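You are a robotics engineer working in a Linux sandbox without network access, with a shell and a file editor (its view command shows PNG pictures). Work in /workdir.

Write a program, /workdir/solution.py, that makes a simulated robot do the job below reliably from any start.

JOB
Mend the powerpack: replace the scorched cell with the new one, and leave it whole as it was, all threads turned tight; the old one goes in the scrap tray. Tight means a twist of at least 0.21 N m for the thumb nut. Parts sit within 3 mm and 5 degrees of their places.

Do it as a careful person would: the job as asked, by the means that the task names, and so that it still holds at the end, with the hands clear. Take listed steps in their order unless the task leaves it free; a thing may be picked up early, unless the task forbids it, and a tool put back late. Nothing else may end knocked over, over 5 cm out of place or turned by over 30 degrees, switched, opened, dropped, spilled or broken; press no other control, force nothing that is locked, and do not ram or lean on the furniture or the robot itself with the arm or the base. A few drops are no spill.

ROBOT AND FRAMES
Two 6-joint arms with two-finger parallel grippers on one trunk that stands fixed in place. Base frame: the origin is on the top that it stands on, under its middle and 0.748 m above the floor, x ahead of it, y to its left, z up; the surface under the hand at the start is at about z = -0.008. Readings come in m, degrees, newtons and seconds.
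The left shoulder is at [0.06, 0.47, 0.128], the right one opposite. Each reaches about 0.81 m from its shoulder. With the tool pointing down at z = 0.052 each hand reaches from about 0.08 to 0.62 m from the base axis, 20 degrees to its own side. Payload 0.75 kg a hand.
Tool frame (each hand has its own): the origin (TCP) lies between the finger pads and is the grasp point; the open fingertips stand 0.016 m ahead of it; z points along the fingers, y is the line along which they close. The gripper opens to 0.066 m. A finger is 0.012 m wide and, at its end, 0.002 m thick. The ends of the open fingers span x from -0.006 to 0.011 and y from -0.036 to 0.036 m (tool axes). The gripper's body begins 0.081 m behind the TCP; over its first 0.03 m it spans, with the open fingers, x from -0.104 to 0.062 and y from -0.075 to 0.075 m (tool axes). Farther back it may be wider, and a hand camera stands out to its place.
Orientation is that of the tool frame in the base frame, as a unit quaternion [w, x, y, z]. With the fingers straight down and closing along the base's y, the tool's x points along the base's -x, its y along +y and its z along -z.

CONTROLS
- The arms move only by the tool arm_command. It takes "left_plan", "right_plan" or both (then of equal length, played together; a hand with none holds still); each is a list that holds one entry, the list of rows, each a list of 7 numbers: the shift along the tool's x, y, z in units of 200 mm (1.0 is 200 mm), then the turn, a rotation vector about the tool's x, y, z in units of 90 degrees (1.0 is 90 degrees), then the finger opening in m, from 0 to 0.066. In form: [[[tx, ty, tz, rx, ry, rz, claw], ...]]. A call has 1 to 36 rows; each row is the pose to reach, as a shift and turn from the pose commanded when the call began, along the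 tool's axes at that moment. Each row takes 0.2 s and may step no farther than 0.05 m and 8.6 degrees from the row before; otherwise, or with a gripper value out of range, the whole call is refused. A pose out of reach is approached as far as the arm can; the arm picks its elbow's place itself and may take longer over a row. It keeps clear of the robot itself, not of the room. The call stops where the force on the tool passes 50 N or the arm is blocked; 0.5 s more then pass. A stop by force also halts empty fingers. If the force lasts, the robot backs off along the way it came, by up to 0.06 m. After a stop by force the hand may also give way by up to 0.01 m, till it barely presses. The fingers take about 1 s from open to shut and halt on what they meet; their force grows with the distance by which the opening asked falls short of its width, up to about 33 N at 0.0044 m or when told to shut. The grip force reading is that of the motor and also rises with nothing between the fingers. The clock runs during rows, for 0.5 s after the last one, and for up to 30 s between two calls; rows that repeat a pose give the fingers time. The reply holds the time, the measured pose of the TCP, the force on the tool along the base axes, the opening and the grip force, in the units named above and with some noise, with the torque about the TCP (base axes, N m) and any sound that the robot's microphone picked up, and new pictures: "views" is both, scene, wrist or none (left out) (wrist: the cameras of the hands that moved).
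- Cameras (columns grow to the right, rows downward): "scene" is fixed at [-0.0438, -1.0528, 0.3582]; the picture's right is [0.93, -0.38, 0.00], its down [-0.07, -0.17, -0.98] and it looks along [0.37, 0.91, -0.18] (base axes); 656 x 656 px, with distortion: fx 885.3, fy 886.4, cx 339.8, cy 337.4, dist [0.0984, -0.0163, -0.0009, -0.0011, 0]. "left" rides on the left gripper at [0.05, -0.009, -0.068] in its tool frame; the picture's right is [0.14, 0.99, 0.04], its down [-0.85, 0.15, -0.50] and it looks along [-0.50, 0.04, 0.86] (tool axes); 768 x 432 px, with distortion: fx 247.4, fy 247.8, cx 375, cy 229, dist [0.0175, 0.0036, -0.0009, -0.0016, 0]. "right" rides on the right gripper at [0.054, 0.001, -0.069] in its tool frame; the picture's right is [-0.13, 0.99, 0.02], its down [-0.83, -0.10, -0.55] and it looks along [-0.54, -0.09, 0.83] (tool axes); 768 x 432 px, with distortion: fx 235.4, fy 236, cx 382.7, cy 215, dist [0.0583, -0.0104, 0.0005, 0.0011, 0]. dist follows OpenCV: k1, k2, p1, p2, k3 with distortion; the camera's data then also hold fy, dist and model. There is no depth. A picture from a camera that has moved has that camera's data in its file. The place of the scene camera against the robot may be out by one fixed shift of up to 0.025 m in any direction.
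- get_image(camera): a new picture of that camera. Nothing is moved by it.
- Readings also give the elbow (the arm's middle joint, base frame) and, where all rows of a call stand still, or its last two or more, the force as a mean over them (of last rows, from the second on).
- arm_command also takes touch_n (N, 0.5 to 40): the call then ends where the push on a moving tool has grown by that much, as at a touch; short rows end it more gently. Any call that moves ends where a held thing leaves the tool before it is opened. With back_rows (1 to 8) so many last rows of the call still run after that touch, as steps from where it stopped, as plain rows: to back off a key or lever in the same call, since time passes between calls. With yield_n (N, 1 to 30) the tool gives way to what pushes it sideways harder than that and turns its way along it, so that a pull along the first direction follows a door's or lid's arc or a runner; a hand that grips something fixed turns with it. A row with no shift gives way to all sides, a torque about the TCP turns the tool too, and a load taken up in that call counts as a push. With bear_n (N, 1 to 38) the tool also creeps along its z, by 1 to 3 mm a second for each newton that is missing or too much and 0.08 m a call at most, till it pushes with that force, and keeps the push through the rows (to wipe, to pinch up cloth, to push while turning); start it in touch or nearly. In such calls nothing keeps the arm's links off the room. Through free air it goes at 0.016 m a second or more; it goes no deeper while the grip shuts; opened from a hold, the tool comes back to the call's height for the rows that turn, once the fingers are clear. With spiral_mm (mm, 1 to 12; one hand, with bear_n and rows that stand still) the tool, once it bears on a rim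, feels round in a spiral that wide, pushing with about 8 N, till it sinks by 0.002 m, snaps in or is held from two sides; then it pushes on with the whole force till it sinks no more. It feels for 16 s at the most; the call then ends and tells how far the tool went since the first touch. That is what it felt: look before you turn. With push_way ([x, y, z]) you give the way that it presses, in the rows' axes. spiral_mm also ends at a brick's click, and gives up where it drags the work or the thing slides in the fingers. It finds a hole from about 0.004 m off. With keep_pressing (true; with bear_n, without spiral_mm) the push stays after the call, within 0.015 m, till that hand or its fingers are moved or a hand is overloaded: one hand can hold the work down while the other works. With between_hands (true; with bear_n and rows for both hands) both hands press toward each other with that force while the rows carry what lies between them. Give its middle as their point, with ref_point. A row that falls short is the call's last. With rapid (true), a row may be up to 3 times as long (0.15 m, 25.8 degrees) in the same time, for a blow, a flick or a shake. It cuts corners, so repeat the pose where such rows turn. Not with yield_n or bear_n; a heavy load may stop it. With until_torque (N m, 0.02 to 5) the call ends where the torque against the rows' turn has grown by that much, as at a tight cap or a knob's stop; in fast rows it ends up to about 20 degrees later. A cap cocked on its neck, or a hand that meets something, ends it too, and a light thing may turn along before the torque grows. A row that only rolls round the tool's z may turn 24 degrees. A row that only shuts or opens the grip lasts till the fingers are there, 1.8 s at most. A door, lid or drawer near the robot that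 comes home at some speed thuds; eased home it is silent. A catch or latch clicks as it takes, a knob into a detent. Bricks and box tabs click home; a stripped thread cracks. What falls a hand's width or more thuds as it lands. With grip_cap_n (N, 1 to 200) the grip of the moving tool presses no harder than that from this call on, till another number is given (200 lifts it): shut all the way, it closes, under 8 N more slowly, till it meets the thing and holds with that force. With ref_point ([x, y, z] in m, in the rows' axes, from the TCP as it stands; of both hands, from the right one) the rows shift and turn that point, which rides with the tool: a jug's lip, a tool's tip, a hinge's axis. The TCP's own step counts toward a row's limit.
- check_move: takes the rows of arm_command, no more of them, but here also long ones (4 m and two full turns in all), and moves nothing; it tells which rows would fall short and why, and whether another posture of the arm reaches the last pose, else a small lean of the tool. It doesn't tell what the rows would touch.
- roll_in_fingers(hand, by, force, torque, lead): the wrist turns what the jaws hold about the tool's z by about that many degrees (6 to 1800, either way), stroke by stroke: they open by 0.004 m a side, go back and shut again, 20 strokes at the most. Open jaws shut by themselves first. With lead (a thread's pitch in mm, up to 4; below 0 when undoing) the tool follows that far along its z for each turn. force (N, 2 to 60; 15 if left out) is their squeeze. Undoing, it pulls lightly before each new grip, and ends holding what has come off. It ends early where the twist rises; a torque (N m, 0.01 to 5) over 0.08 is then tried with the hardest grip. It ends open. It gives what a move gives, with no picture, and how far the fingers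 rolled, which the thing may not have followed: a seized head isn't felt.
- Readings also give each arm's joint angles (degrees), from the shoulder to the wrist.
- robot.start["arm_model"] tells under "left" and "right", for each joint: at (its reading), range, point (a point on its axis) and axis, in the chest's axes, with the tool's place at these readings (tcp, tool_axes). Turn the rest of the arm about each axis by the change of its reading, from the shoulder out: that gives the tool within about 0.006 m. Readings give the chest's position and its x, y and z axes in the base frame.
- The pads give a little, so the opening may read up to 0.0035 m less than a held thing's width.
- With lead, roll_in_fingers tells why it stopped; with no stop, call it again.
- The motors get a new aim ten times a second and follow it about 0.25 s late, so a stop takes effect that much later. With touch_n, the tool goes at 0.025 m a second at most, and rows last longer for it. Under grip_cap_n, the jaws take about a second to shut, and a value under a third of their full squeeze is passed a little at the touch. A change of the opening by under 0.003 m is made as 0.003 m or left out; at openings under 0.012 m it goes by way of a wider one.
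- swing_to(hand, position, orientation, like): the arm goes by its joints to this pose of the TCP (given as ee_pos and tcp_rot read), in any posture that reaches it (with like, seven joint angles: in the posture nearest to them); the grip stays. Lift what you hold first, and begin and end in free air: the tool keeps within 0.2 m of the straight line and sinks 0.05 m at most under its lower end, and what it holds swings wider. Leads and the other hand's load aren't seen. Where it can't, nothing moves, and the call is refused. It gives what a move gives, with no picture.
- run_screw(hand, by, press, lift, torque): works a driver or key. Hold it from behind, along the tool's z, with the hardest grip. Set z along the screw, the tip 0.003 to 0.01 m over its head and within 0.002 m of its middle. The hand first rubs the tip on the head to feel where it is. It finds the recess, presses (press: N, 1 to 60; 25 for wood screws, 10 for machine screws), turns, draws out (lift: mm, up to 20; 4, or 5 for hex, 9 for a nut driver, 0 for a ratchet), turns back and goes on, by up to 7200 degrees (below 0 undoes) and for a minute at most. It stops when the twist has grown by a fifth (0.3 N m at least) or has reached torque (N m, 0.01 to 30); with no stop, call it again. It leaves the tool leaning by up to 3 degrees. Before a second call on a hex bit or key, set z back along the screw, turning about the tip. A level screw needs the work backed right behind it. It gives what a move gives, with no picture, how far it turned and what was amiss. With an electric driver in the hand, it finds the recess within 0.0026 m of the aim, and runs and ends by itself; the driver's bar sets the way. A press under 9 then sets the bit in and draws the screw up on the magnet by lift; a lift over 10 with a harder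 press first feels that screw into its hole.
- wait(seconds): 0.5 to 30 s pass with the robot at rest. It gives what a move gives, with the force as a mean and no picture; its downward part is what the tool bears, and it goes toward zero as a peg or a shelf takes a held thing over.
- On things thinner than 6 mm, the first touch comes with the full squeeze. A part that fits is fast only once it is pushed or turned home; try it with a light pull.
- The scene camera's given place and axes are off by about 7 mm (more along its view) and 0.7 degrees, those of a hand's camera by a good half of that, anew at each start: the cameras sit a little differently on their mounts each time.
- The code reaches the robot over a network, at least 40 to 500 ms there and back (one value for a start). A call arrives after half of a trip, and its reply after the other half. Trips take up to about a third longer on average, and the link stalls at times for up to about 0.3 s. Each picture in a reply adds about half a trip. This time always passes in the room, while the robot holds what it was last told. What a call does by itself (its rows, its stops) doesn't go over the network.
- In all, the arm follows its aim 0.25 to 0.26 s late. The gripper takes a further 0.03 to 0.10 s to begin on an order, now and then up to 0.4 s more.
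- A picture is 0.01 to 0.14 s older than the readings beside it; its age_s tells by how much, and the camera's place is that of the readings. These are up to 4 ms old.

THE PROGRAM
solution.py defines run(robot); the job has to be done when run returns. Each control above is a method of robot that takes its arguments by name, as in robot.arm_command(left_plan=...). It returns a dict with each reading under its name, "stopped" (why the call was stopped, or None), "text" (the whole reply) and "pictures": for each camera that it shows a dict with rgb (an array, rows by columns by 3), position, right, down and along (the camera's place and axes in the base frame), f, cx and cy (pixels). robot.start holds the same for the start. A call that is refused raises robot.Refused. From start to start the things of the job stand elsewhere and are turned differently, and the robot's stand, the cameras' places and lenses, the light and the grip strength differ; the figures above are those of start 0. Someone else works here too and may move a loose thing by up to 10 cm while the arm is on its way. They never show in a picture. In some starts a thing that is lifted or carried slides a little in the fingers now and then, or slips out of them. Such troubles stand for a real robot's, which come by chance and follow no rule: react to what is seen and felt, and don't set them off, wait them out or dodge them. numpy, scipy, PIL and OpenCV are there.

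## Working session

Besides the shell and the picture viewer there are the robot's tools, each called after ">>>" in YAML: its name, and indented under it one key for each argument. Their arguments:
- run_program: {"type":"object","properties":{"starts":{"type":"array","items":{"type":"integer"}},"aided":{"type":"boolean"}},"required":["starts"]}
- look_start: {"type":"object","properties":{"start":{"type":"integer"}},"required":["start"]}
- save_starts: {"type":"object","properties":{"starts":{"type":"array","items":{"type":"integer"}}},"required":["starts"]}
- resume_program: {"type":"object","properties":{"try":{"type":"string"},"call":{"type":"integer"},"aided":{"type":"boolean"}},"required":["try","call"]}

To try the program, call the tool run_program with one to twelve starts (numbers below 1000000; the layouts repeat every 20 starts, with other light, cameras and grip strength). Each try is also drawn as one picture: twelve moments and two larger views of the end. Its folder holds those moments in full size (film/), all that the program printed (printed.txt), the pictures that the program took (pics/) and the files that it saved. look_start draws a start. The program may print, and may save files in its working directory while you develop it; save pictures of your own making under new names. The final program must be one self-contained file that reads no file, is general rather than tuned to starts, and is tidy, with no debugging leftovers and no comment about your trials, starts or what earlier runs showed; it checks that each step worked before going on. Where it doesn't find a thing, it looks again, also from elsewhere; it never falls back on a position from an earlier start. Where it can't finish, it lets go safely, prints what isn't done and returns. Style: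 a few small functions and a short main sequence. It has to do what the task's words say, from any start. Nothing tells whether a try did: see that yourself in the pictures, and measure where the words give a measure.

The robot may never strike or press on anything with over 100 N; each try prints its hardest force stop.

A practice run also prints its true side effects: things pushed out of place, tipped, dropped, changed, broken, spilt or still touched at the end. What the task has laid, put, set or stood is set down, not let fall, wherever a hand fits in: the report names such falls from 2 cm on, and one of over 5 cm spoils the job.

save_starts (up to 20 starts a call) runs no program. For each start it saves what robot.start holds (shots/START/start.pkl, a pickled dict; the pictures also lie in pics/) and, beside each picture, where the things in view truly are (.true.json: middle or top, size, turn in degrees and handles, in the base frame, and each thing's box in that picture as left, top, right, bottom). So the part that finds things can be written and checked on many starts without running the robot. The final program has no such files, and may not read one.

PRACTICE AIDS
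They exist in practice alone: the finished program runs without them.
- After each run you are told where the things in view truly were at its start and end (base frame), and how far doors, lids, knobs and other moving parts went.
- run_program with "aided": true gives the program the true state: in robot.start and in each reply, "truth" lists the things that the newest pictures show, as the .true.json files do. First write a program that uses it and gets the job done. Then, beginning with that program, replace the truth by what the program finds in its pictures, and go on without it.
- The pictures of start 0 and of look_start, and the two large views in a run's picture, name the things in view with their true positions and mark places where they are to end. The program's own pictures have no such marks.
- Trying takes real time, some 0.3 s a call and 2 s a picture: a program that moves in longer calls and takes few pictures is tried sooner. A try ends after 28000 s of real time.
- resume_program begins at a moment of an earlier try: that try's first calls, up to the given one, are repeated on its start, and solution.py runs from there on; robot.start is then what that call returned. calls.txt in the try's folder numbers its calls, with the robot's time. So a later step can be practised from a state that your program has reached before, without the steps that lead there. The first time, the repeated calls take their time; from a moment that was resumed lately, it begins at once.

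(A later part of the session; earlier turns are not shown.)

```bash
cd /workdir; cat src/45_calib.py src/50_bench.py src/55_survey.py
```

```text
# ---------------------------------------------------------------- calibration

DOUBTS = np.r_[np.array([2, 1, 1.5, 3, 3, 3]) * DEG, np.array([3, 3, 3, 1.2, 0.5, 0.5]) * MM, [0.3 * DEG] * 3,
               0.1, 0.1, 0.01, 0.5, 0.05]


def place_camera(arm, views):
    """Place the camera on the hand by the outline of the fingers in its pictures."""
    views, outline, outcomes = [View(view.picture, arm.mount) for view in views], fingers(views[0].gap)[1], []
    for shift in MM * lattice(range(-6, 7, 4), range(-6, 7, 4), range(-14, 15, 7)):
        tips = Body("fingers", pose(arm.mount[:3, :3] @ shift), pieces=outline)
        outcomes.append((fit(views, tips, (), np.repeat([4 * MM, 0.11 * DEG], 3)), tips.T))
    arm.mount = inv(max(outcomes, key=lambda outcome: outcome[0])[1]) @ arm.mount


def table_colour(views):
    """The colour of the table top, which is bluish."""
    ground = lattice(np.arange(0.2, 0.44, 0.01), np.arange(-0.55, 0.55, 0.01), [0])
    colours = np.vstack([view.read(view.rgb, ground)[view.shows(ground)] for view in views])
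    blueness = (colours[:, 2] + 5) / (colours[:, 0] + 5)
    return np.median(colours[blueness > np.quantile(blueness, 0.25)], axis=0)


def adjust(arm, pack, sightings, measure):
    """Choose the arm's errors so that its sightings agree; with measure, the pack's place and size too."""
    first, middle = level(pack.T, 0), flat(z=0.1)
    doubts = DOUBTS[:20 if measure else 15]

    def misses(x):
        arm.errors, found = x[:15], [x / doubts]
        if measure:
            pack.T, pack.size = first @ flat(*x[15:19]), 1 + x[19]
        for q, seen in sightings:
            seen = flat(*seen[:3, 3] * (pack.size - 1)) @ seen @ middle
            noise = np.repeat([0.5 * MM, 0.25 * DEG], 3) * max(norm(seen[:3, 3]) / 0.25, 1) ** 2
            found.append(twist(inv(pack.T @ middle) @ arm.camera(q) @ seen) / noise)
        return np.concatenate(found)

    left = misses(least_squares(misses, 0 * doubts, x_scale=doubts, loss="soft_l1", f_scale=2).x)
    return norm(left[len(doubts):].reshape(-1, 6), axis=1)


def calibrate(arm, pack, views, measure, afresh=False):
    """Calibrate the arm on those views that show the pack, leaving out the ones that disagree."""
    found = []
    for view in map(arm.place, views):
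        ghost = copy(pack)
        if afresh:
            score = find([view], ghost, (), 0.35, UNCALIBRATED)
        else:
            score = match([view], ghost, around(pack.T), (), UNCALIBRATED)
        found += [(score, view, ghost.T)] * bool(score)
    if afresh and measure and found:
        pack.T = max(found, key=lambda outcome: outcome[0])[2]
    sightings = []
    for _, view, T in found:
        seen = inv(view.T) @ T @ flat(yaw=np.pi * (T[:3, 0] @ pack.T[:3, 0] < 0))
        sightings.append((view.q, flat(*seen[:3, 3] * (1 / pack.size - 1)) @ seen))
    while len(sightings) >= 2:
        misses = adjust(arm, pack, sightings, measure)
        if misses.max() < 6:
            return
        del sightings[misses.argmax()]
    raise Trouble(f"the {arm.side} camera does not see the pack")


# ---------------------------------------------------------------- the bench

ROOM = 0.022
VOXEL = 0.01
AXES = np.arange(-0.15, 0.8, VOXEL), np.arange(-0.63, 0.631, VOXEL), np.arange(0, 0.5, VOXEL)
DETOURS = lattice((0, 1.2, -1.2, 2.4, -2.4), (0, 0.03, 0.06, 0.1, 0.15, -0.05), (0, 0.03, 0.06, 0.1), (0, 0.4, -0.4))
HAND = MM * np.vstack([lattice(*map(np.linspace, *box)) for box in (  # corners and counts of points
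    ((-25, -75, -110), (25, 75, -77), (4, 10, 2)), ((-35, -35, -220), (35, 35, -140), (2, 2, 3)),
    ((-104, -22, -145), (-45, 22, -95), (4, 3, 2)), ((40, -15, -80), (62, 15, -56), (2, 2, 2)),
    ((-20, -60, -55), (26, 60, -36), (3, 7, 2)), ((-12, -38, -15), (16, 38, -15), (2, 5, 1)),
    ((-3, -24, 0), (11, 24, 15), (2, 3, 2)))])


def roomiest(options, room, enough=ROOM):
    """The first of the options that has room enough, or else the one with the most."""
    most, choice = 2 * MM, None
    for option in options:
        gap = room(option)
        if gap >= enough:
            return option
        if gap > most:
            most, choice = gap, option
    if choice is None:
        raise Trouble("there is no room for the hand")
    return choice


def least(gaps):
    """The least of the gaps, not looking past the first that is shut."""
    smallest = np.inf
    for gap in gaps:
        smallest = min(smallest, gap)
        if gap < 2 * MM:
            break
    return smallest


def hold_on(part, lean=0.0, shift=0.0, turn=0.0, roll=0.0):
    """The hand's pose in the frame of the part that it holds; rolled to the side, it holds it edgewise."""
    height, out = (part.pinch.edge, part.pinch.width / 2 - 8) if roll else (part.pinch.height, 0)
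    pinch = pose(np.array([shift, 0, height]) * part.size * MM, (roll, 0, 0)) @ down((0, 0, out * MM), turn, lean)
    return pinch @ flat((-1 if part.kind == "nut" else -3) * MM, 0, -8 * MM)


def all_holds(part):
    """The holds on a part as it lies, those first that bring it nearest to standing."""
    if part.pinch.symmetry > 1:
        return [hold_on(part, lean) for lean in np.radians([25, 0, -25, 45, -45, 90, -90, 135, -135])]
    shifts = np.array([0, 0.5, -0.5, 1, -1]) * part.pinch.play
    leans, rolls = np.radians([0, 25, -25, 45, -45, 180]), np.radians([0, 90, -90] if part.pinch.edge else [0])
    holds = [hold_on(part, lean, shift, *rest) for shift, lean, *rest in product(shifts, leans, (0, np.pi), rolls)]
    return [hold for hold in holds if abs((part.T @ hold)[2, 1]) < 0.72]


def attitude(part, hold):
    """How a part is laid down from that hold: on its foot, or as near to that as the hand can lean."""
    x, y, z = -hold[:3, 2]
    if part.pinch.symmetry > 1:
        T = pose(turn=(0, -np.sign(x) * np.pi / 2 * (z < 0.5), 0)) @ pose(-part.filling().mean(0))
    else:
        roll, most = np.arctan2(y, z), (62 if part.kind == "handle" else 45) * DEG
        T = pose(turn=((roll - np.clip(roll, -most, most)), 0, 0))
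    return flat(z=-part.foot(T)) @ T


class Bench:
    """The arms, the known things on the table, and a map of all else that stands there."""

    def __init__(self, robot):
        self.arms = self.left, self.right = Arm(robot, "left", 0), Arm(robot, "right", 25 * DEG)
        self.pack, self.tray, self.new, self.old = Pack(), Body("tray"), Body("cell"), None
        self.things, self.fixtures, self.clutter, self.origin = [], [], None, None

    @property
    def table(self):
        return self.pack.T[2, 3] if self.origin is None else self.origin[2, 3]

    def others(self, *bodies):
        return [thing for thing in self.things if thing not in bodies]

    def nearest(self, place, favourite=None):
        return min(self.arms, key=lambda arm: abs(norm(place - arm.shoulder) - 0.35) - 0.15 * (arm is favourite))

    def stands(self, thing):
        return tilt_of(thing.T) < DEG and thing.T[2, 3] < self.table + 6 * MM

    def attach(self, part):
        self.things.remove(part)
        self.pack.stack(self.pack.parts + [part])

    def detach(self, part, astray=False):
        self.things.append(part)
        self.pack.stack([other for other in self.pack.parts if other is not part])
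        part.free, part.astray = 0.0, astray

    def carve(self, views):
        """Map the clutter: space is free where two views show bare table through it."""
        feet = [flat(*(arm.shoulder + arm.errors[6:9])[:2]) for arm in self.arms]
        self.fixtures = [Body("mast", pose(self.right.errors[6:9] / 2))] + [Body("arm's foot", T) for T in feet]
        ground = lattice(*AXES[:2], [self.table])
        heights = np.full((len(views), len(ground)), 1.0)
        for (view, height), z in product(zip(views, heights), AXES[2][28::-2]):
            free = view.read(view.bare, ground + (0, 0, z)) > 0.9
            free[free] = view.shows(ground[free] + (0, 0, z), self.things[1:] + self.fixtures[:1])
            height[free] = z
        heights = np.sort(heights, axis=0)[1]
        for thing in self.things + self.fixtures:
            box = thing.filling((2, 2, 2), 0.025)
            heights[((thing.local(ground) > box[0]) & (thing.local(ground) < box[-1])).all(1)] = 0
        heights = heights.reshape(len(AXES[0]), -1)
        heights = np.minimum(heights, np.maximum(grey_opening(heights, 3), 0.08))  # thin spikes are mere blind spots
        heights = np.pad(heights[1:-1, 1:-1], 1, constant_values=1)
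        self.clutter = distance_transform_edt(AXES[2] >= heights[..., None], VOXEL) - VOXEL / 2

    def room(self, points, *skip):
        """How near each point comes to anything that stands on the table."""
        voxels = (points - (AXES[0][0], AXES[1][0], self.table)) / VOXEL
        return np.min([map_coordinates(self.clutter, voxels.T, order=1, mode="nearest").T]
                      + [thing.distance(points) for thing in self.others(*skip) + self.fixtures], axis=0)

    def floor_room(self, thing, T):
        footprint = carry(T, thing.filling((12, 3, 2), 0) * thing.size)
        return self.room(np.r_[footprint, footprint * (1, 1, 0) + (0, 0, self.table + 0.028)], thing).min()

    def hand_room(self, arm, T, *skip):
        """The room round the hand at T; it counts as less near the ends of the arm's reach."""
        wrist, points = arm.wrist(T), carry(T, HAND)
        spare = ROOM + min(1.3 * (REACH - norm(wrist)), 2 * (norm(wrist[:2]) - NEAR)) + MM
        if spare <= 0 or points[HAND[:, 2] < -0.03, 2].min() < self.table + 2 * MM or arm.joints(T, 8 * DEG) is None:
            return 0
        return min(spare, self.room(points, *skip).min())

    def access(self, arm, hold, part, T, *skip):
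        """The hand's room to hold the part at T, and T turned for it, facing away from the shoulder if it can."""
        count, best = part.pinch.symmetry, (0, T)
        options = [T @ flat(yaw=2 * np.pi * k / count) for k in range(count)]
        for option in sorted(options, key=lambda option: (option @ hold)[:2, 0] @ (T[:2, 3] - arm.shoulder[:2])):
            if best[0] < ROOM and (count == 1 or abs((option @ hold)[2, 1]) < 0.15):
                gap = self.hand_room(arm, option @ hold, part, *skip)
                best = (gap, option) if gap > best[0] else best
        return best

    def spot(self, part, users, tilt=np.eye(4)):
        """A free place for the part, well away from the pack, that suits each pair of arm and hold."""
        yaws = [0] if part.pinch.symmetry > 1 and tilt_of(tilt) < DEG else np.radians(range(-180, 180, 30))
        limit = 0.495 if part.pinch.symmetry > 1 else 0.535  # over a round part, the hand needs room to turn
        places = lattice(np.arange(0.04, 0.6, 0.02), np.arange(-0.44, limit, 0.01), [self.table], yaws)
        arms = {arm for arm, _ in users}
        for arm in arms:
            radii = norm(places[:, :2] - arm.shoulder[:2], axis=1)
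            places = places[(radii > 0.24) & (radii < (0.52 if len(arms) == 1 else 0.57 + 0.2 * arm.lean))]
        places = places[np.argsort(0.12 * np.abs(places[:, 3]) - places[:, 1] + 0.5 * np.abs(places[:, 0] - 0.42))]

        def gaps(T):
            yield self.floor_room(part, T)
            yield from (self.access(*user, part, T)[0] for user in users)

        T = roomiest((flat(*place) @ tilt for place in places), lambda T: least(gaps(T)))
        return self.access(*users[0], part, T)[1]

    def travel(self, arm, goal):
        self.park(*(other for other in self.arms if other is not arm))
        self.swing(arm, goal)

    def swing(self, arm, goal):
        """Rise, swing across at the lowest height that is clear, and come down to the goal."""
        start, points = arm.hand, HAND
        if arm.load:
            points = np.r_[HAND, carry(arm.grip, arm.load.filling((10, 3, 3), 0) * arm.load.size - (0, 0, 0.012))]
        low = max(start[2, 3], goal[2, 3])

        def across(z, radius):
            ends = (start, REACH), (start, radius), (goal, radius), (goal, REACH)
            return [arm.joints(arm.within(T, z, span), 0) for T, span in ends]

        def ease(way):
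            path = across(*way)
            if any(q is None for q in path):
                return 0
            path = [q for a, b in zip(path, path[1:]) for q in np.linspace(a, b, int(norm(a - b) / 0.07) + 1)]
            swept = np.array([carry(arm.true(q), points) for q in path])
            gaps = np.minimum(self.room(swept, arm.load), swept[..., 2] - self.table + 0.01).min(1)
            return 1 / (1 + (np.maximum(1 - gaps / ROOM, 0) ** 2).sum())

        heights = np.arange(low, max(low + MM, 0.35), 0.03)
        way = roomiest([(z, radius) for radius in (REACH, 0.36, 0.28) for z in heights], ease, 0.99)
        up, back = ([arm.solve(arm.within(T, z)) for z in np.arange(T[2, 3], way[0], 0.03)[1:]] for T in (start, goal))
        arm.follow(up + across(*way) + back[::-1] + [arm.solve(goal)])

    def park(self, *arms):
        for arm in arms:
            rest = down(arm.out(0, 0.25, 0.3))
            if norm(gap_between(arm.hand, rest)[:3]) > 0.04:
                self.swing(arm, rest)

    def view(self, arm, point, yaw, height=0.11, lean=0.0):
        """Look at the point from above, facing along yaw, from as near as there is room."""
        T = down(point, yaw, lean) @ flat(height / 4, 0, -height)
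        options = (arm.within(flat(*point, turn + veer) @ flat(*-point) @ T, T[2, 3] + rise, norm(arm.wrist(T)[:2]) - draw)
                   for veer, draw, rise, turn in DETOURS)

        def room(option):
            sight = unit(carry(inv(option @ arm.mount), point)) @ (0, -0.2, 0.98)
            return min(self.hand_room(arm, option), ROOM + 0.05 * (sight - 0.9))

        self.travel(arm, roomiest(options, room))
        if arm.claw < OPEN and not arm.load:
            arm.set_claw(OPEN)
        return arm.look()


# ---------------------------------------------------------------- finding things

SWEEP = np.array([(0.32, turn, 90, -12) for turn in (-5, 15, 35, 55, 75)]
                 + [(0.25, 90, 90, 0), (0.32, 75, 30, 15), (0.32, 75, -25, 20), (0.32, 50, 20, 20), (0.32, 30, 0, 0)])
CLOSE_UPS = np.radians([(0, 0), (60, 10), (110, -10), (150, 0), (30, -15), (0, 20), (-40, 15), (-80, -5), (-140, 0)])


def sweep(arm):
    """Pictures from high above the table; each time from slightly different places."""
    views = []
    for radius, turn, facing, lean in SWEEP * (CHANCE.uniform(0.97, 1.08), DEG, DEG, DEG):
        arm.follow([arm.solve(down(arm.out(turn, radius, 0.32), arm.inward * (turn + facing), lean))])
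        views.append(arm.look())
    arm.follow([arm.solve(down(arm.out(0, 0.25, 0.3)))])
    place_camera(arm, views[::2])
    arm.table_colour = table_colour(views)
    return views


def discover(bench, body, views):
    """Put the body where most of the views agree that it stands."""
    found = []
    for view in views:
        body.T = flat(0.3, -0.05, bench.table)
        found.append((find([view], body, bench.things, 0.4), body.T))
    votes = [sum(score for score, other in found if apart(T, other) < 0.02) + own for own, T in found]
    if max(votes) < 1:
        raise Trouble(f"the {body.kind} is not to be seen")
    body.T = level(found[np.argmax(votes)][1], bench.table)
    bench.things.append(body)


def survey(bench):
    """Calibrate both arms on the pack, find the tray and the new cell, and map the rest."""
    left, right, pack = bench.left, bench.right, bench.pack
    for arm in bench.arms:
        arm.anchor()
        arm.follow([arm.solve(T) for T in (arm.within(arm.hand, 0.32, 0.3), down(arm.out(0, 0.25, 0.3)))])
    rights, lefts = sweep(right), sweep(left)
    pack.T, bench.things = flat(0.3, 0.05), [pack]

    def calibrate_both(*rounds):
        for (arm, views), afresh in product([(left, lefts), (right, rights)], rounds):
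            calibrate(arm, pack, views, arm is left, afresh)
        return [*map(left.place, lefts), *map(right.place, rights)]

    bench.carve(calibrate_both(True, False))
    top = pack.world((0, 0, 0.1))
    lefts += [bench.view(left, top, left.bearing(top) + turn, 0.13, lean) for turn, lean in CLOSE_UPS]
    views = calibrate_both(False)
    pack.T = pack.T @ flat(yaw=np.pi * (np.cos(yaw_of(pack.T) - left.bearing(top)) < 0))
    for part in pack.parts + [bench.new]:
        part.size, part.floor = pack.size, bench.table
    for body in (bench.tray, bench.new):
        discover(bench, body, views)
    bench.carve(views)
    bench.origin = pack.T


def seek(bench, body):
    """Look for a thing from three sides, at its last place and round about; a part may have tumbled."""
    hints = [bench.pack.seat(body) @ flat(z=z) for z in (0, 7 * MM)] if body.home else []
    others, near, shift = bench.others(body), True, 0
    for _ in range(8):
        last, point = body.T, np.r_[body.middle[:2] + shift, bench.table + 0.02]
        arm, (height, radius) = bench.nearest(point), (0.13, 0.15) if near else (0.22, 0.35)
        views = [bench.view(arm, point, arm.bearing(point) + turn, height) for turn in (-1.7, 0, 1.7)]
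        if body in (bench.pack, bench.tray):
            found = find(views, body, others, radius) > 0
        else:
            found = find_tumbled(views, body, others, radius, hints) > 0.33
        if found and near and norm((body.middle - point)[:2]) < 0.06:
            return lay_to_rest(bench, body)
        body.T, near, shift = (body.T, True, 0) if found else (last, False, CHANCE.uniform(-0.12, 0.12, 2))
    raise Trouble(f"the {body.kind} is not to be seen")


def lay_to_rest(bench, body):
    """Tidy the pose of a thing that has been found: level or on its side, on the table or in its seat."""
    body.astray = False
    if tilt_of(body.T) < 5 * DEG:
        body.T = upright(body)
    elif body.pinch.symmetry > 1 and tilt_of(body.T) < 165 * DEG:
        body.T = body.T @ flat(yaw=np.arctan2(body.T[2, 1], body.T[2, 0]))
    gap = body.foot(body.T) - bench.table
    body.T = flat(z=-gap * (gap < 4 * MM)) @ body.T
    if body.home and bench.pack.seats(body):
        bench.attach(body)
        raise Trouble(f"the {body.kind} lies in its seat")


def locate(bench, arm, body):
    """Look at a thing from close by; if it is not at its place, seek it."""
    for _ in range(4):
        sought, others = body.astray, bench.others(body)
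        if sought:
            seek(bench, body)
        if not bench.stands(body):
            return
        body.T = last = level(body.T, bench.table)
        top = body.world(body.filling().max(0) * (0, 0, 0.8))
        if body is bench.tray:
            views = [bench.view(arm, top, arm.bearing(top))]
        else:
            views = [bench.view(arm, top, yaw_of(bench.access(arm, hold_on(body, arm.lean), body, last)[1]))]
        seen = match(views, body, around(last), others, STANDING) if sought else find(views, body, others)
        body.T = upright(body)
        body.astray = not seen or apart(body.T, last) > 0.018
        if not body.astray:
            return
    raise Trouble(f"the {body.kind} is not to be seen")


def upright(body):
    """The body's pose without the tilt that a fit leaves, its top kept in place."""
    top = flat(z=body.filling().max(0)[2] * body.size)
    return level(body.T @ top) @ inv(top)


def find_scorched(bench):
    """The one cell of the pack whose sleeve is not green."""
    pack, arm = bench.pack, bench.left
    locate(bench, arm, pack)
    middle = pack.world((0, 0, 0.06))
    for side in ENDS:
        view = bench.view(arm, middle, yaw_of(pack.T) + side * np.pi / 2)
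        shares = [view.colour_share(Body("cell", pack.seat(cell), pack.size)) for cell in pack.cells]
        least, next_least = sorted(shares)[:2]
        if least < 0.5 * next_least:
            return pack.cells[np.argmin(shares)]
    raise Trouble("no scorched cell is to be seen")
```

```bash
cd /workdir; cat src/60_skills.py src/70_job.py
```

```text
# ---------------------------------------------------------------- handling

IN_SEAT = np.array([2 * MM, 2 * MM, 1.5 * MM, 0.5 * DEG, 0.5 * DEG, 10 * DEG])
STROKE = 315 * DEG
BEARING, TIGHT = 0.18, 0.29  # twists as the wrist reads them, with about 0.05 N m of its own friction
HOLD_DOWN = 22.0


def aim_in_seat(bench, view, part):
    """Correct the pose of a part on the pack by the view."""
    last, pack, nut = part.T, copy(bench.pack), part.kind == "nut"
    pack.stack([other for other in pack.parts if other is not part])
    shifts = lattice([0], [0], (0, 3 * MM, 6 * MM), (0, 0.4))[:6 if nut else 1]
    guesses = [guess for shift in shifts for guess in around(last @ flat(*shift), 1.5 * MM)]
    if not match([view], part, guesses, [pack], IN_SEAT) and nut:
        bench.detach(part, astray=True)
        raise Trouble("the nut is not to be seen on its stud")
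    part.T = level(upright(part), last[2, 3] + 2 * MM if nut else None)


def aim_on_table(bench, view, part):
    """Correct the pose of a loose part by the view."""
    last, others = part.T, bench.others(part)
    if bench.stands(part):
        seen = find([view], part, others)
        part.T = upright(part)
    else:
        seen = match([view], part, around(last, 2 * MM), others, np.repeat([MM, 0.5 * DEG], 3), True)
    part.astray = not seen
    if part.astray or apart(part.T, last) > 0.012:
        raise Trouble(f"the {part.kind} has moved")


def grasp(bench, arm, part, hold):
    """Come down on the part, after a last look, and shut the fingers on it."""
    last, pinch = part.T, part.pinch
    arm.span = (pinch.thickness if abs(hold[2, 1]) > 0.5 else pinch.width) * part.size * MM
    drift = abs(twist(inv(last @ hold) @ arm.true(arm.hover(last @ hold, 0.015)))[1])  # the hand comes down in an arc
    arm.claw = arm.span + pinch.clearance * MM + 2 * drift
    bench.travel(arm, arm.true(arm.hover(last @ hold, 0.048)))
    (aim_in_seat if part in bench.pack.parts else aim_on_table)(bench, arm.look(), part)
    if pinch.symmetry > 1:
        spin = yaw_of(inv(part.T) @ last)
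        part.T = part.T @ flat(yaw=spin - wrap(spin, np.pi / 4) * (part.kind == "nut"))
    goal = part.T @ hold
    arm.follow([arm.hover(goal, 0.04)])
    arm.settle(goal)
    part.astray = True
    arm.dip(goal)
    if arm.hand[2, 3] > goal[2, 3] + 7 * MM:
        raise Trouble(f"the fingers do not get round the {part.kind}")
    arm.set_claw(0)
    if not arm.holds():
        raise Trouble(f"the fingers missed the {part.kind}")
    ghost = copy(part)
    if pinch.play and bench.stands(part):  # a plate that has moved along itself still comes between the fingers
        if find([arm.look()], ghost, bench.others(part)) and apart(ghost.T, part.T) > 0.012:
            raise Trouble(f"the {part.kind} has moved")
    part.astray = False


def check_load(arm, *others):
    """Make sure that the load is in the fingers, and see how it sits there; they centre and square it."""
    part = arm.load
    if not arm.holds():
        raise Trouble(f"the {part.kind} has slipped out")
    if abs(arm.grip[1, 1]) < 0.5:
        return None
    square = pose(turn=np.cross(arm.grip[:3, 1], (0, np.sign(arm.grip[1, 1]), 0))) @ arm.grip
    arm.grip = flat(y=-square[1, 3]) @ square
    view, lengthwise = arm.look(), 0.15 * MM if part.pinch.play else 2 * MM
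    slides = np.arange(0, part.filling(margin=7 * MM)[:, 2].max() - part.pinch.height * MM, 3 * MM)
    match([view], part, [flat(z=-slide) @ part.T for slide in slides], others,
          np.array([lengthwise, 0.3 * MM, 2 * MM, 0.5 * DEG, 1.5 * DEG, 0.3 * DEG]))
    arm.grip = inv(arm.hand) @ part.T
    return view


def lift(bench, arm):
    """Raise the load slowly, and clear of the studs if it is over the pack."""
    part, pack = arm.load, bench.pack
    part.T = arm.hand @ arm.grip
    over = pack.distance(part.world(part.filling()) * (1, 1, 0)).min() < 0.012
    rise = bench.table + (STUD_TOP * pack.size + 20 if over else 40) * MM - part.foot(part.T)
    if rise > 0 and over:
        arm.slide(flat(z=rise) @ arm.hand)
    elif rise > 0:
        arm.follow([arm.hover(arm.hand, rise)], 0.008)
    check_load(arm)


def set_down(arm, T, tolerance):
    """Lower the load till it rests, and let go if that is at T's height."""
    goal = T @ inv(arm.grip)
    for depth in np.arange(0, tolerance, 4 * MM):
        arm.dip(flat(z=-depth) @ goal, press=PRESS)
        if arm.rests():
            break
    if not arm.rests() or abs(arm.hand[2, 3] - goal[2, 3]) > tolerance:
        raise Trouble(f"the {arm.load.kind} does not come to rest where it should")
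    arm.load.T = flat(*(arm.hand - goal)[:2, 3]) @ T
    let_go(arm)


def let_go(arm):
    part, arm.load = arm.load, None
    arm.set_claw(max(arm.gap, arm.span) + (part.pinch.clearance if part else 10) * MM)


def lay(bench, arm, T):
    bench.travel(arm, arm.true(arm.hover(T @ inv(arm.grip), 0.04)))
    check_load(arm)
    arm.follow([arm.hover(T @ inv(arm.grip), 0.03)])
    arm.load.astray = tilt_of(T) > DEG
    set_down(arm, T, 0.012)
    if abs(arm.hand[2, 1]) > 0.3:  # a finger lies under the part
        arm.slide(flat(*(-0.04 * unit(arm.hand[:2, 2])), 3 * MM) @ arm.hand)


def lay_aside(bench, arm, *users):
    """Lay the load on a free place, as near to standing as its hold allows."""
    part, hold = arm.load, inv(arm.grip)
    tilt = attitude(part, hold)
    users = [(user, inv(tilt) @ next_hold) for user, next_hold in users]
    if part.pinch.symmetry > 1 and tilt_of(tilt) > DEG:
        users = [(arm, hold_on(part, 45 * DEG))]
    lay(bench, arm, bench.spot(part, [(arm, hold), *users], tilt))


def at_seat(bench, part, way):
    """The part's pose in its seat, turned as the hand faces there: for a nut, ready to turn it that way."""
    T = bench.pack.seat(part)
    bearing = bench.left.bearing(T[:3, 3])
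    roll = -way * 143 * DEG if part.kind == "nut" else wrap(yaw_of(T) + np.pi * (part.home[0] < 0) - bearing)
    return flat(*T[:3, 3], bearing + np.clip(roll, -167 * DEG, 167 * DEG))


def pick_up(bench, arm, hold, part):
    """Pick the part up from the table."""
    part.T = bench.access(arm, hold, part, part.T)[1]
    grasp(bench, arm, part, hold)
    arm.load, arm.grip = part, inv(arm.hand) @ part.T
    lift(bench, arm)


def fetch(bench, arm, part):
    """Take the part; if it has tumbled or is out of the arm's reach, it is first set out by any hand and hold."""
    if part in bench.pack.parts:
        return take_out(bench, part)
    plain = arm, hold_on(part, arm.lean)
    for _ in range(4):
        locate(bench, bench.nearest(part.middle, arm), part)
        if bench.stands(part) and bench.access(*plain, part, part.T)[0] > ROOM / 3:
            return pick_up(bench, *plain, part)
        helper, hold = roomiest([(other, hold) for hold in all_holds(part) for other in bench.arms],
                                lambda user: bench.access(*user, part, part.T)[0], ROOM / 2)
        pick_up(bench, helper, hold, part)
        lay_aside(bench, helper, plain)
    raise Trouble(f"the {arm.side} hand cannot get at the {part.kind}")


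def grasp_in_seat(bench, part, way):
    locate(bench, bench.left, bench.pack)
    part.T = at_seat(bench, part, way)
    grasp(bench, bench.left, part, hold_on(part))


def take_out(bench, part):
    """Take the part off the pack."""
    arm, pack = bench.left, bench.pack
    grasp_in_seat(bench, part, 1)
    if part in pack.nuts:
        unscrew(arm, part, pack.seat(part))
    bench.detach(part)
    arm.load, arm.grip = part, inv(arm.hand) @ part.T
    lift(bench, arm)


def stroke(arm, nut, turn, height, force=0.0):
    """Turn the nut that far, or as far as the wrist goes, and return the twist.

    The shoulder bears toward the height. The force presses the pack on the table, lest it turn along.
    """
    if np.sign(turn) * arm.aim[5] > STROKE / 2 - 8 * DEG:
        regrip(arm, np.sign(turn))
    if not arm.holds():
        raise Trouble("the nut has left the fingers")
    start = arm.steady(np.clip((arm.hand[2, 3] - height) / (1.5 * MM), -0.7, 1.6) * (not force))
    turn = np.clip(start[5] + turn, -STROKE / 2, STROKE / 2) - start[5]
    aims = np.linspace(start, start + turn * ROLL, int(abs(turn) / (23 * DEG)) + 2)
    press = -force * arm.forward(arm.q)[1][2] / STIFFNESS
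    nut.free += turn
    arm.play([start + press / 2] * bool(force) + [*(aims + press), aims[-1] + press])
    twist = abs(arm.reply[arm.side + "_wrist_torque"][2])
    if force:
        arm.play([aims[-1] + press / 2, aims[-1]])
    return twist


def regrip(arm, way):
    """Open, roll back by whole flats of the nut, and shut again."""
    back = list(np.linspace(arm.steady(), arm.steady() - way * STROKE * ROLL, 15))
    arm.play(back[:1] * 2 + back + back[-1:] * 2, [0, 0] + [arm.gap + 0.01] * 16 + [0])


def unscrew(arm, nut, seat):
    """Turn the gripped nut off its thread, the hand rising with it."""
    top = (seat @ hold_on(nut))[2, 3] + 7.5 * MM * nut.size
    if not any(stroke(arm, nut, 22 * DEG, top, HOLD_DOWN) < BEARING for _ in range(4)):
        raise Trouble("the nut does not come loose")
    for height in np.minimum(arm.hand[2, 3] + 0.9 * MM * np.arange(1, 11), top):
        stroke(arm, nut, STROKE, height)
    nut.T = flat(*arm.hand[:2, 3], seat[2, 3] + 7.5 * MM * nut.size, yaw_of(arm.hand) + np.pi)


def tighten(arm, nut):
    """Screw the gripped nut down: by whole strokes while it is sure to run free, then feeling the twist."""
    height, twists = arm.hand[2, 3], [0]
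    while twists[-1] < 1.5 * TIGHT and (min(twists[-2:]) < BEARING or np.mean(twists[-2:]) < TIGHT):
        if nut.free < -9 * STROKE or min(twists[-6:]) > BEARING:
            raise Trouble("the nut does not come tight")
        if twists[-1] < BEARING:
            twists.append(stroke(arm, nut, -max(nut.free, 18 * DEG), height))
        else:
            twists.append(stroke(arm, nut, -(12 if twists[-1] < TIGHT else 6) * DEG, height, HOLD_DOWN))
    let_go(arm)


def peck(arm, pack, entry, bores):
    """Set the load lightly on its guides, and tell which of its bores sink onto them."""
    goal, point = entry @ inv(arm.grip), carry(arm.grip, bores.mean(0))
    arm.follow([arm.hover(goal, 0.012)])
    arm.settle(goal, point)
    arm.dip(goal, point, PRESS * (0.8 if len(bores) > 1 else 1))
    check_load(arm, pack)
    return (carry(entry, bores) - carry(arm.load.T, bores))[:, 2] > 2.8 * MM


def enter(arm, pack, entry, bores):
    """Feel for the guides; each try that fails tells something of where they stand."""
    errors = CHANCE.normal(size=(600, 4)) * (1.6 * MM, 1.6 * MM, 0, 0.7 * DEG * (len(bores) > 1))
    entries = [entry] + [entry @ flat(*error) for error in errors]
    places = np.array([carry(T, bores) for T in entries])
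    fits = 0.03 + 0.85 * np.exp(-(norm(places[:, None] - places, axis=-1) / (1.3 * MM)) ** 4)
    odds, best = np.ones(len(entries)), 0
    for _ in range(12):
        sunk = peck(arm, pack, entries[best], bores)
        if sunk.all():
            return
        odds *= np.where(sunk, fits[best], 1 - fits[best]).prod(1)
        best = np.argmax(fits.prod(2) @ odds)
    raise Trouble(f"the {arm.load.kind} does not slip into place")


def aim_at_seat(bench, part):
    """Hold the load over its seat and return the seat's pose as it is seen from there."""
    arm, pack = bench.left, bench.pack
    over = flat(z=((STUD_TOP - part.home[1]) * pack.size + (45 if part in pack.nuts else 28)) * MM)
    bench.travel(arm, over @ at_seat(bench, part, -1) @ inv(arm.grip))
    view = check_load(arm)
    if part not in pack.layers:
        if not match([view], pack, around(pack.T, 1.5 * MM), [part], IN_SEAT * (0.25, 0.25, 1, 0.3, 0.3, 0.03)):
            raise Trouble("the pack has moved")
        pack.T = upright(pack)
    if part in pack.nuts:  # the parts round its stud lie a little off, as their holes have play
        pack.T = level(pack.T, bench.table)
        stud = Body("stud", pack.seat(part), pack.size)
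        match([view], stud, around(stud.T, MM), [part], IN_SEAT * (1, 1, 0.01, 0.1, 0.1, 0.01))
        pack.T = flat(*(stud.T - pack.seat(part))[:2, 3]) @ pack.T
    return at_seat(bench, part, -1)


def mount(bench, part):
    """Fetch the part and slip it into its seat; a nut is started on its thread."""
    arm, pack = bench.left, bench.pack
    locate(bench, arm, pack)
    fetch(bench, arm, part)
    seat = aim_at_seat(bench, part)
    depth, guide = 96 * (part.kind == "hood"), 27.5 if part.kind == "cell" else STUD_TOP
    bores = np.array([(x, 0, depth) for x in (STUDS if part in pack.layers else [0])]) * MM * pack.size
    entry = flat(z=(guide - depth - part.home[1]) * MM * pack.size) @ seat
    if part.kind in ("hood", "cell"):
        arm.settle(level(seat, arm.load.T[2, 3] - 5 * MM) @ inv(arm.grip), arm.grip[:3, 3])
        arm.slide(flat(z=0.02) @ entry @ inv(arm.grip))
    enter(arm, pack, entry, bores)
    if part not in pack.nuts:
        arm.slide(flat(z=8 * MM) @ seat @ inv(arm.grip))
        set_down(arm, seat, 4.5 * MM)
    bench.attach(part)
    if part in pack.nuts:
        arm.load, part.free = None, 4.5 * STROKE
        stroke(arm, part, -STROKE, seat[2, 3])
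        let_go(arm)


def free_hand(bench, arm):
    """After a mishap, lay aside what the hand still holds, or note where its load went astray."""
    if arm.load and arm.holds():
        lift(bench, arm)
        return lay_aside(bench, arm)
    if arm.load:
        arm.load.T, arm.load.astray = level(arm.hand @ arm.grip, bench.table), True
    if arm.claw == 0:
        let_go(arm)

# ---------------------------------------------------------------- the job

def work_place(bench):
    """The nearest place for the pack where the left hand has room to work on all of it."""
    arm, pack, ghost = bench.left, bench.pack, copy(bench)
    ghost.pack = copy(pack)
    reaches = [(pack.layers[3], 0, 0.17), (pack.layers[0], 0, 0), *product(pack.cells[::5], [0], (0.15, 0)),
               *product(pack.nuts, [0], [0.06]), *product(pack.nuts, np.linspace(-1, 1, 7), [0])]

    def room(T):
        ghost.pack.T = T
        hands = (flat(z=z) @ at_seat(ghost, part, way) @ hold_on(part) for part, way, z in reaches)
        gap = least(bench.hand_room(arm, hand, pack) for hand in hands)
        return gap and min(gap, *(bench.floor_room(pack, between(pack.T, T, k / 4)) * (2 - k / 4) for k in range(1, 5)))

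    shifts = lattice(0.02 * np.arange(-6, 7), 0.02 * np.arange(-4, 10), [0], 15 * DEG * np.arange(-4, 5))
    shifts = shifts[np.argsort(norm(shifts * (1, 1, 1, 0.08), axis=1))]
    return roomiest((flat(x, y) @ pack.T @ flat(yaw=turn) for x, y, _, turn in shifts), room)


def slide_pack(bench, T):
    """Slide the pack along the table, held by its sides; it is too heavy to be lifted."""
    arm, pack = bench.left, bench.pack
    for _ in range(4):
        locate(bench, arm, pack)
        if stride(pack.T, T) < 0.012:
            return
        grasp(bench, arm, pack, hold_on(pack))
        grip = inv(arm.hand) @ pack.T
        arm.haul(level(T, pack.T[2, 3]) @ inv(grip))
        pack.T = level(arm.hand @ grip, bench.table)
        let_go(arm)
    raise Trouble("the pack does not slide to its place")


def bring_pack_into_reach(bench):
    slide_pack(bench, work_place(bench))


def put_pack_back(bench):
    slide_pack(bench, bench.origin)


def take_off(bench, part, *helpers):
    place = bench.spot(part, [(arm, hold_on(part, arm.lean)) for arm in (bench.left, *helpers)])
    fetch(bench, bench.left, part)
    lay(bench, bench.left, place)


def scrap_old_cell(bench):
    def in_tray(arm):
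        floor = level(bench.tray.T, bench.table + 3 * MM)
        places = (bench.access(arm, hold_on(old, arm.lean), old, floor @ flat(x), bench.tray) for x in (0, 0.025, -0.025))
        return max(places, key=lambda place: min(place[0], ROOM))

    old = bench.old = bench.old or find_scorched(bench)
    old.kind = "old cell"
    arm = max(bench.arms, key=lambda arm: min(in_tray(arm)[0], ROOM))
    if arm is bench.right and old in bench.pack.parts:
        take_off(bench, old, arm)
    fetch(bench, arm, old)
    locate(bench, arm, bench.tray)
    lay(bench, arm, in_tray(arm)[1])
    locate(bench, arm, bench.tray)
    if bench.tray.distance(old.world((0, 0, 0.01))):
        raise Trouble("the old cell is not in the tray")


def fit_new_cell(bench):
    bench.new.home = bench.old.home
    put_on(bench, bench.new)


def put_on(bench, part):
    if part not in bench.pack.parts:
        mount(bench, part)
    if part in bench.pack.nuts:
        grasp_in_seat(bench, part, -1)
        tighten(bench.left, part)


def clear_hands(bench):
    bench.park(*bench.arms)


def attempt(bench, step, *parts):
    """Do a step, beginning it anew after a mishap; True once it has worked."""
    for _ in range(8):
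        try:
            for arm in bench.arms:
                free_hand(bench, arm)
            step(bench, *parts)
            return True
        except (Trouble, bench.left.robot.Refused) as trouble:
            print(f"{title(step, *parts)}: {trouble}")
    return False


def title(step, *parts):
    return " ".join(step.__name__.split("_") + [part.kind for part in parts])


def run(robot):
    bench = Bench(robot)
    nuts, layers = bench.pack.nuts, bench.pack.layers
    steps = [(survey,), (bring_pack_into_reach,),
             *[(take_off, part) for part in nuts + layers[::-1]],
             (scrap_old_cell,), (fit_new_cell,),
             *[(put_on, part) for part in layers + nuts[::-1]],
             (put_pack_back,)]
    while steps and attempt(bench, *steps[0]):
        del steps[0]
    attempt(bench, clear_hands)
    if steps:
        print("Not done:", ", ".join(title(*step) for step in steps))
```

```bash
cd /workdir/dev; cat tracing.py go.sh ed.py; cat dry.py dry.sh
```

```text
"""dev only: tracing wrapper round mend"""
import mend,pickle,numpy as np,cv2,os,time,functools,sys
from rec import Rec
from sv import draw
np.set_printoptions(precision=1,suppress=True,linewidth=250)
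U=np.repeat([1e-3,np.pi/180],3);R=None;depth=[0]
def fmt(x):
    if isinstance(x,np.ndarray):return str(mend.twist(x)/U if x[2,2]>0 else np.r_[x[:3,3]*1e3,np.degrees(np.arctan2(-x[0,1],x[1,1]))]) if x.shape==(4,4) else str(x) if x.ndim==1 else '..'
    if isinstance(x,mend.Body):return x.kind
    if isinstance(x,mend.Arm):return x.side
    if isinstance(x,(float,np.floating)):return f'{x:.3f}'
    return str(x) if isinstance(x,(int,str,bool,np.bool_)) else ''
class Abort(Exception):pass
NT=[0,3]
def log(*a):R.log(' '*depth[0],*a)
def hook(owner,name,after=None,before=True):
    f=getattr(owner,name,None)
    if f is None:return
    @functools.wraps(f)
    def g(*a,**k):
        if before:log('>',name,*map(fmt,a),f't{R.t:.0f}')
        depth[0]+=1
        try:r=f(*a,**k)
        except mend.Trouble as e:
            if not hasattr(e,'told'):
                log('TROUBLE in',name,e);e.told=1
            raise
        finally:depth[0]-=1
        if after:
            s=after(r,*a,**k)
            if s:log(name,s)
        return r
    setattr(owner,name,g)
NAMES={'pack':'base','old cell':'scorch','tray':'tray','nut':'nut'}
def truth(b):
    ts=[t for t in R.truth_now if NAMES.get(b.kind,b.kind) in t['name']]
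    if not ts:return ''
    t=min(ts,key=lambda t:np.linalg.norm(t['centre'][:2]-b.middle[:2]))
    return f"err{(np.r_[b.middle[:2],b.foot(b.T)]-np.r_[t['centre'][:2],t['foot_top_z'][0]])*1e3} tilt{t['tilt']}"
def install(robot):
    global R
    R=Rec(robot);os.makedirs('ov',exist_ok=True);quiet=[0]
    look=mend.Arm.look
    def look2(a):
        v=look(a);v.n=R.npic;v.truth=R.truth_now
        pickle.dump(dict(table=v.table,T=v.T,q=v.q,gap=v.gap,hand=a.hand,side=a.side,truth=v.truth,pic={k:x for k,x in v.picture.items() if k!='rgb'},png=cv2.imencode('.png',v.picture['rgb'])[1]),open(f'ov/{v.n}.pkl','wb'));return v
    mend.Arm.look=look2
    match=mend.match
    def match2(vs,b,guesses,others,*a,**k):
        T0=b.T;s=match(vs,b,guesses,others,*a,**k)
        for v in vs:
            if not hasattr(v,'im'):v.im=v.picture['rgb'].copy()
            if s or not quiet[0]:
                draw(v.im,v,b,(0,255,0) if s else (255,0,255),others);cv2.imwrite(f'ov/{v.n}.jpg',v.im[:,:,::-1],[1,92])
            if not quiet[0]:
                with open(f'ov/{v.n}.pkl','ab') as f:pickle.dump((b,T0,guesses,others,a,k,s),f)
        if not quiet[0]:
            log('match',b.kind,f'{s:.2f} c{b.kind!="stud" and v.colour_share(b,others):.2f}','d',mend.twist(np.linalg.inv(T0)@b.T)/U,truth(b),f'mytilt{mend.tilt_of(b.T)/U[3]:.0f}'*(len(vs)>1))
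        return s
    mend.match=match2
    for n in('calibrate','discover'):
        def mk(f):
            def g(*a,**k):
                quiet[0]=1
                try:return f(*a,**k)
                finally:quiet[0]=0
            return g
        setattr(mend,n,mk(getattr(mend,n)))
    hook(mend,'adjust',lambda r,a,p,s,m:f'{a.side} {r}',False)
    hook(mend,'calibrate',lambda r,a,p,*k:f'{a.errors[:6]/U[3]} {a.errors[6:12]*1e3} {a.errors[12:]/U[3]} s{p.size:.3f} {fmt(p.T)} {truth(p)} '+str([round(t["size"][0]/.22,3) for t in R.truth_now if 'base' in t['name']]),False)
    hook(mend,'discover',lambda r,B,b,v:f'{b.kind} {fmt(b.T)}',False)
    hook(mend,'place_camera',lambda r,a,v:f'{a.mount[:3,3]*1e3} given {(np.linalg.inv(a.read_pose(R.start))@mend.camera_pose(R.start["pictures"][a.side]))[:3,3]*1e3}',False)
    err=lambda r,a,G,p=(0,0,0),*x,**k:f'{mend.gap_between(G@mend.pose(p),a.hand@mend.pose(p))/U} lag{(a.aim-a.q)[1]/U[3]:.2f}'
    hook(mend.Arm,'dip',err,False);hook(mend.Arm,'slide',err,False);hook(mend.Arm,'haul',err,False)
    def st(r,a,G,p=(0,0,0),*x,**k):return str(mend.gap_between(G@mend.pose(p),a.true(a.landing(G,p))@mend.pose(p))/U)
    hook(mend.Arm,'settle',st,False)
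    hook(mend.Arm,'wiggle',lambda r,a:fmt(a.hand),False)
    hook(mend.Arm,'set_claw',lambda r,a,o:not o and f'gap {a.gap}',False)
    hook(mend.Bench,'spot',lambda r,*a:fmt(r),False)
    def cl(r,a,*x):
        G=a.grip@mend.flat(z=a.load.pinch.height*a.load.size/1e3);return f'x{G[0,3]*1e3:.1f} z{G[2,3]*1e3:.1f} pitch{G[0,2]/U[3]:.1f}'
    hook(mend,'check_load',cl,False)
    hook(mend,'find_scorched',lambda r,*a:str(r.home),False)
    hook(mend,'stroke',lambda r,a,n,t,*x,**k:f'{t/U[3]:.0f} tq {r} free {n.free/U[3]:.0f} {fmt(a.hand)} gap {a.gap} lag{(a.aim-a.q)[[1,5]]/U[3]}',False)
    hook(mend,'twist_home',lambda r,a,*x,**k:f'{r} {a.reply["left_wrist_torque"]} {fmt(a.hand)} gap {a.gap} lag{(a.aim-a.q)/U[3]}',False)
    for n in('seek','lay_aside','locate','grasp','lay','enter','lift','set_down'):hook(mend,n)
    return R
def run(robot,resume=None,stop=99,skip=()):
    R=install(robot);att=mend.attempt;k=[-1];first=0
    if resume:
        first=resume[1];R.n,R.npic,bench=pickle.load(open(f'/workdir/runs/{resume[0]}/state{first}.pkl','rb'))
        for a in bench.arms:a.robot=R
        for b in bench.things+bench.pack.parts:b.stack(b.parts) if b.kind=='pack' else b.shape(mend.SHAPES[b.kind])
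        B=mend.Bench;init=B.__init__;B.__init__=lambda s,r:s.__dict__.update(bench.__dict__)
    def attempt(bench,step,*a):
        k[0]+=1;NT[0]=0
        if k[0]<first or k[0] in skip:return True
        for x in bench.arms:x.robot=None
        if bench.clutter is not None:bench.clutter=bench.clutter.astype('float32')
        pickle.dump((R.n,R.npic,bench),open(f'state{k[0]}.pkl','wb'))
        for x in bench.arms:x.robot=R
        if k[0]>=stop:return True
        log('=== STEP',k[0],step.__name__,*map(fmt,a),f't{R.t:.0f} cpu{time.process_time():.0f}');return att(bench,step,*a)
    mend.attempt=attempt
    def say(*a):
        print(*a);log('SAID',*a);NT[0]+=1
        if NT[0]>NT[1]-2*(k[0]==0):raise Abort
    mend.print=say
    try:mend.run(R)
    except Abort:print('dev abort')
    log('END',f't{R.t:.0f} cpu{time.process_time():.0f}')
# go.sh [RUN STEP] [stop] : write the dev solution; env SKIP=list of steps to skip
sh /workdir/dev/build.sh; cd /workdir; S=/workdir/snap/$(date +%d%H%M%S); mkdir -p $S; cp dev/mend.py dev/tracing.py $S
A=""; if [ -n "$2" ]; then D=$(basename $(ls -d runs/$1* | head -1)); A=",resume=('$D',$2)"; [ -n "$3" ] && A="$A,stop=$3"; grep "STEP $2 " runs/$D/log.txt; fi
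printf "import sys; sys.path[:0]=['$S','/workdir/dev']\nimport tracing\ndef run(robot): tracing.run(robot$A,skip=[$SKIP])\n" > solution.py
import glob
def sub(a,b):
    fs=[f for f in glob.glob('/workdir/src/*.py') if a in open(f).read()]
    assert len(fs)==1,(fs,a)
    s=open(fs[0]).read();assert s.count(a)==1,(fs,a,s.count(a));open(fs[0],'w').write(s.replace(a,b))
def cut(a,z,b):
    """replace from a up to (not including) z"""
    fs=[f for f in glob.glob('/workdir/src/*.py') if a in open(f).read()]
    assert len(fs)==1,(fs,a)
    s=open(fs[0]).read();assert s.count(a)==1,a;i=s.index(a);j=s.index(z,i+1) if z else len(s);open(fs[0],'w').write(s[:i]+b+s[j:])
"""kinematic dry run: dry.py layouts seeds [drop rate] [move rate]"""
from rm import *
import time,traceback
M=mend
class W:pass
class Refused(Exception):pass
class Rob:Refused=Refused
def play(a,aims,claws=None,**k):
    if claws:a.claw=min(claws[-1],OPEN)
    last=a.forward(a.aim)[0]
    for q in aims:
        T=a.forward(q)[0];g=twist(inv(last)@T);last=T
        if norm(g[:3])>0.05 or norm(g[3:])>8.6*DEG:W.notes.append(f'ROW {W.step} {g/np.repeat([MM,DEG],3)}')
        a.q=np.clip(a.q,q-a.lead(a.q,1),q-a.lead(a.q,-1));a.aim=q;W.rows+=1
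        P=carry(a.hand,HAND[HAND[:,2]<-0.01])
        skip=[t for t in W.B.things if t.astray]+[a.load,W.target]
        r=min(W.B.room(P,*skip).min(),P[:,2].min()-W.B.table+.01)
        if r<W.least[0]:W.least=(r,W.step,a.side,(a.hand[:3,3]*1e3).round())
        if a.load and W.swinging and W.rng.random()<W.drop/25:drop(a);raise Stopped('dropped')
def free(b,T,m=0):
    P=carry(T,b.filling((12,4,4),0)*b.size);return W.B.room(P,b).min()>m and -0.1<T[0,3]<.68 and abs(T[1,3])<.58
def drop(a):
    b=a.load;T0=a.hand@a.grip;W.held=False;r=W.rng
    for k in range(200):
        roll={'nut':r.choice([0,0,90,180]),'cell':90,'old cell':90,'hood':0,'handle':r.choice([0,0,90,-90])}.get(b.kind,r.choice([0,0,0,0,90,-90]))*DEG
        yaw=yaw_of(T0)+r.normal()*(.4 if b.pinch.symmetry==1 else 9)
        T=flat(*(T0[:2,3]+r.normal(size=2)*(.02+k*.001)),0,yaw)@pose(turn=(roll,0,0));T=flat(z=W.B.table-b.foot(T))@T
        if free(b,T):break
    W.true[b]=T;W.drops.append((b.kind,round(roll/DEG),(T[:2,3]*1e3).round()))
def exact(a,q):a.q=q;a.aim=a.poised()
def settle(a,goal,*x,**k):exact(a,a.hover(goal,a.hand[2,3]-goal[2,3]))
Arm.play=play;Arm.settle=settle;Arm.dip=lambda a,goal,*x,**k:exact(a,a.solve(goal));Arm.rests=lambda a:True
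Arm.holds=lambda a:a.claw==0 and W.held;Arm.wiggle=lambda a:0
def haul(a,T):g=inv(a.hand)@W.B.pack.T;a.slide(T);exact(a,a.solve(T));W.true[W.B.pack]=a.hand@g
Arm.haul=haul
def look(a):
    if a.load:a.load.T=a.hand@a.grip
    W.looks+=1;return a.camera(a.q)
Arm.look=look
def set_claw(a,o):a.claw=min(o,OPEN);W.held=o==0;a.gap=a.claw or a.span
Arm.set_claw=set_claw
def seen(views,p):
    n=0
    for C in views:
        x,y,z=carry(inv(C),p);n+=z>0 and abs(x/z)<1.4 and abs(y/z)<.8
    return n>=min(2,len(views))
def find_(views,b,others=(),radius=.15,slack=STANDING,hints=()):
    if len(views)==1 and b is not W.B.pack and W.rng.random()<W.move:
        for _ in range(50):
            T=flat(*unit(W.rng.normal(size=2))*W.rng.uniform(.05,.1))@W.true[b]
            if free(b,T,.005):W.true[b]=T;W.drops.append((b.kind,'moved',(T[:2,3]*1e3).round()));break
    T=W.true[b]
    if slack is not TUMBLED and tilt_of(T)>.1 or not seen(views,carry(T,b.filling().mean(0))):return 0
    b.T=T@flat(yaw=np.pi*(T[:3,0]@b.T[:3,0]<0));return 1
M.find=find_;M.match=lambda *a,**k:1
M.unscrew=lambda a,n,s:exact(a,a.solve(at_seat(W.B,n,-1)@hold_on(n))) or setattr(n,'T',at_seat(W.B,n,-1))
M.stroke=lambda *a:0;M.tighten=lambda a,n:M.let_go(a)
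def enter(a,pack,entry,bores):a.follow([a.hover(entry@inv(a.grip),.012)])
M.enter=enter
def scorched(B):
    M.locate(B,B.left,B.pack);B.view(B.left,B.pack.world((0,0,.06)),yaw_of(B.pack.T)+np.pi/2);return B.pack.cells[W.rng.integers(6)]
M.find_scorched=scorched
lg=M.let_go
def let_go(a):
    b=a.load
    if b and W.held:
        T=a.hand@a.grip;W.true[b]=level(T,W.B.table) if tilt_of(T)<60*DEG else T
    lg(a)
M.let_go=let_go
sw=Bench.swing
def swing(B,a,g):
    W.swinging=1
    try:sw(B,a,g)
    finally:W.swinging=0
Bench.swing=swing
gr=M.grasp
def grasp(B,a,part,*x):W.target=part;gr(B,a,part,*x)
M.grasp=grasp
class Abort(Exception):pass
def say(s):
    if 'dropped' not in s and 'has moved' not in s:
        W.notes.append(s)
        if len(W.notes)>2:raise Abort
M.print=say
att=M.attempt
def attempt(B,step,*p):
    W.step=title(step,*p);return step is M.survey or att(B,step,*p)
M.attempt=attempt
def go(i,seed,drop=0,move=0):
    M.Bench=Bench;B=pickle.load(open(f'states/{i}.pkl','rb'));W.B=B;W.rng=np.random.default_rng(seed*100+i);W.drop,W.move=drop,move
    for b in B.things+B.pack.parts+B.fixtures:fresh(b)
    for a in B.arms:a.robot=Rob;a.span=0
    W.true={b:b.T for b in B.things};W.notes=[];W.drops=[];W.least=(1,);W.rows=W.looks=W.swinging=0;W.target=None;W.held=False
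    M.Bench=lambda r:B;t=time.time()
    try:M.run(None)
    except Abort:pass
    except Exception:traceback.print_exc()
    print(i,seed,'FAIL' if W.notes else 'ok',f'{time.time()-t:.0f}s rows {W.rows} looks {W.looks} least {W.least[0]*1e3:.0f}',*W.least[1:],W.notes[:1],len(W.drops),W.drops[-1:] if W.notes else '',flush=True)
    return B
if __name__=='__main__':
    A=sys.argv
    for seed in eval(A[2]):
        for i in eval(A[1]):
            if os.path.exists(f'states/{i}.pkl'):go(i,seed,*map(float,A[3:]))
export OMP_NUM_THREADS=1 OPENBLAS_NUM_THREADS=1; cd /workdir/dev; sh build.sh; (python dry.py "range(0,20,2)" "$@" > /tmp/d1 2>&1 & python dry.py "range(1,20,2)" "$@" >/tmp/d2 2>&1; wait); cat /tmp/d1 /tmp/d2 | sort -n | tr -s ' '
```

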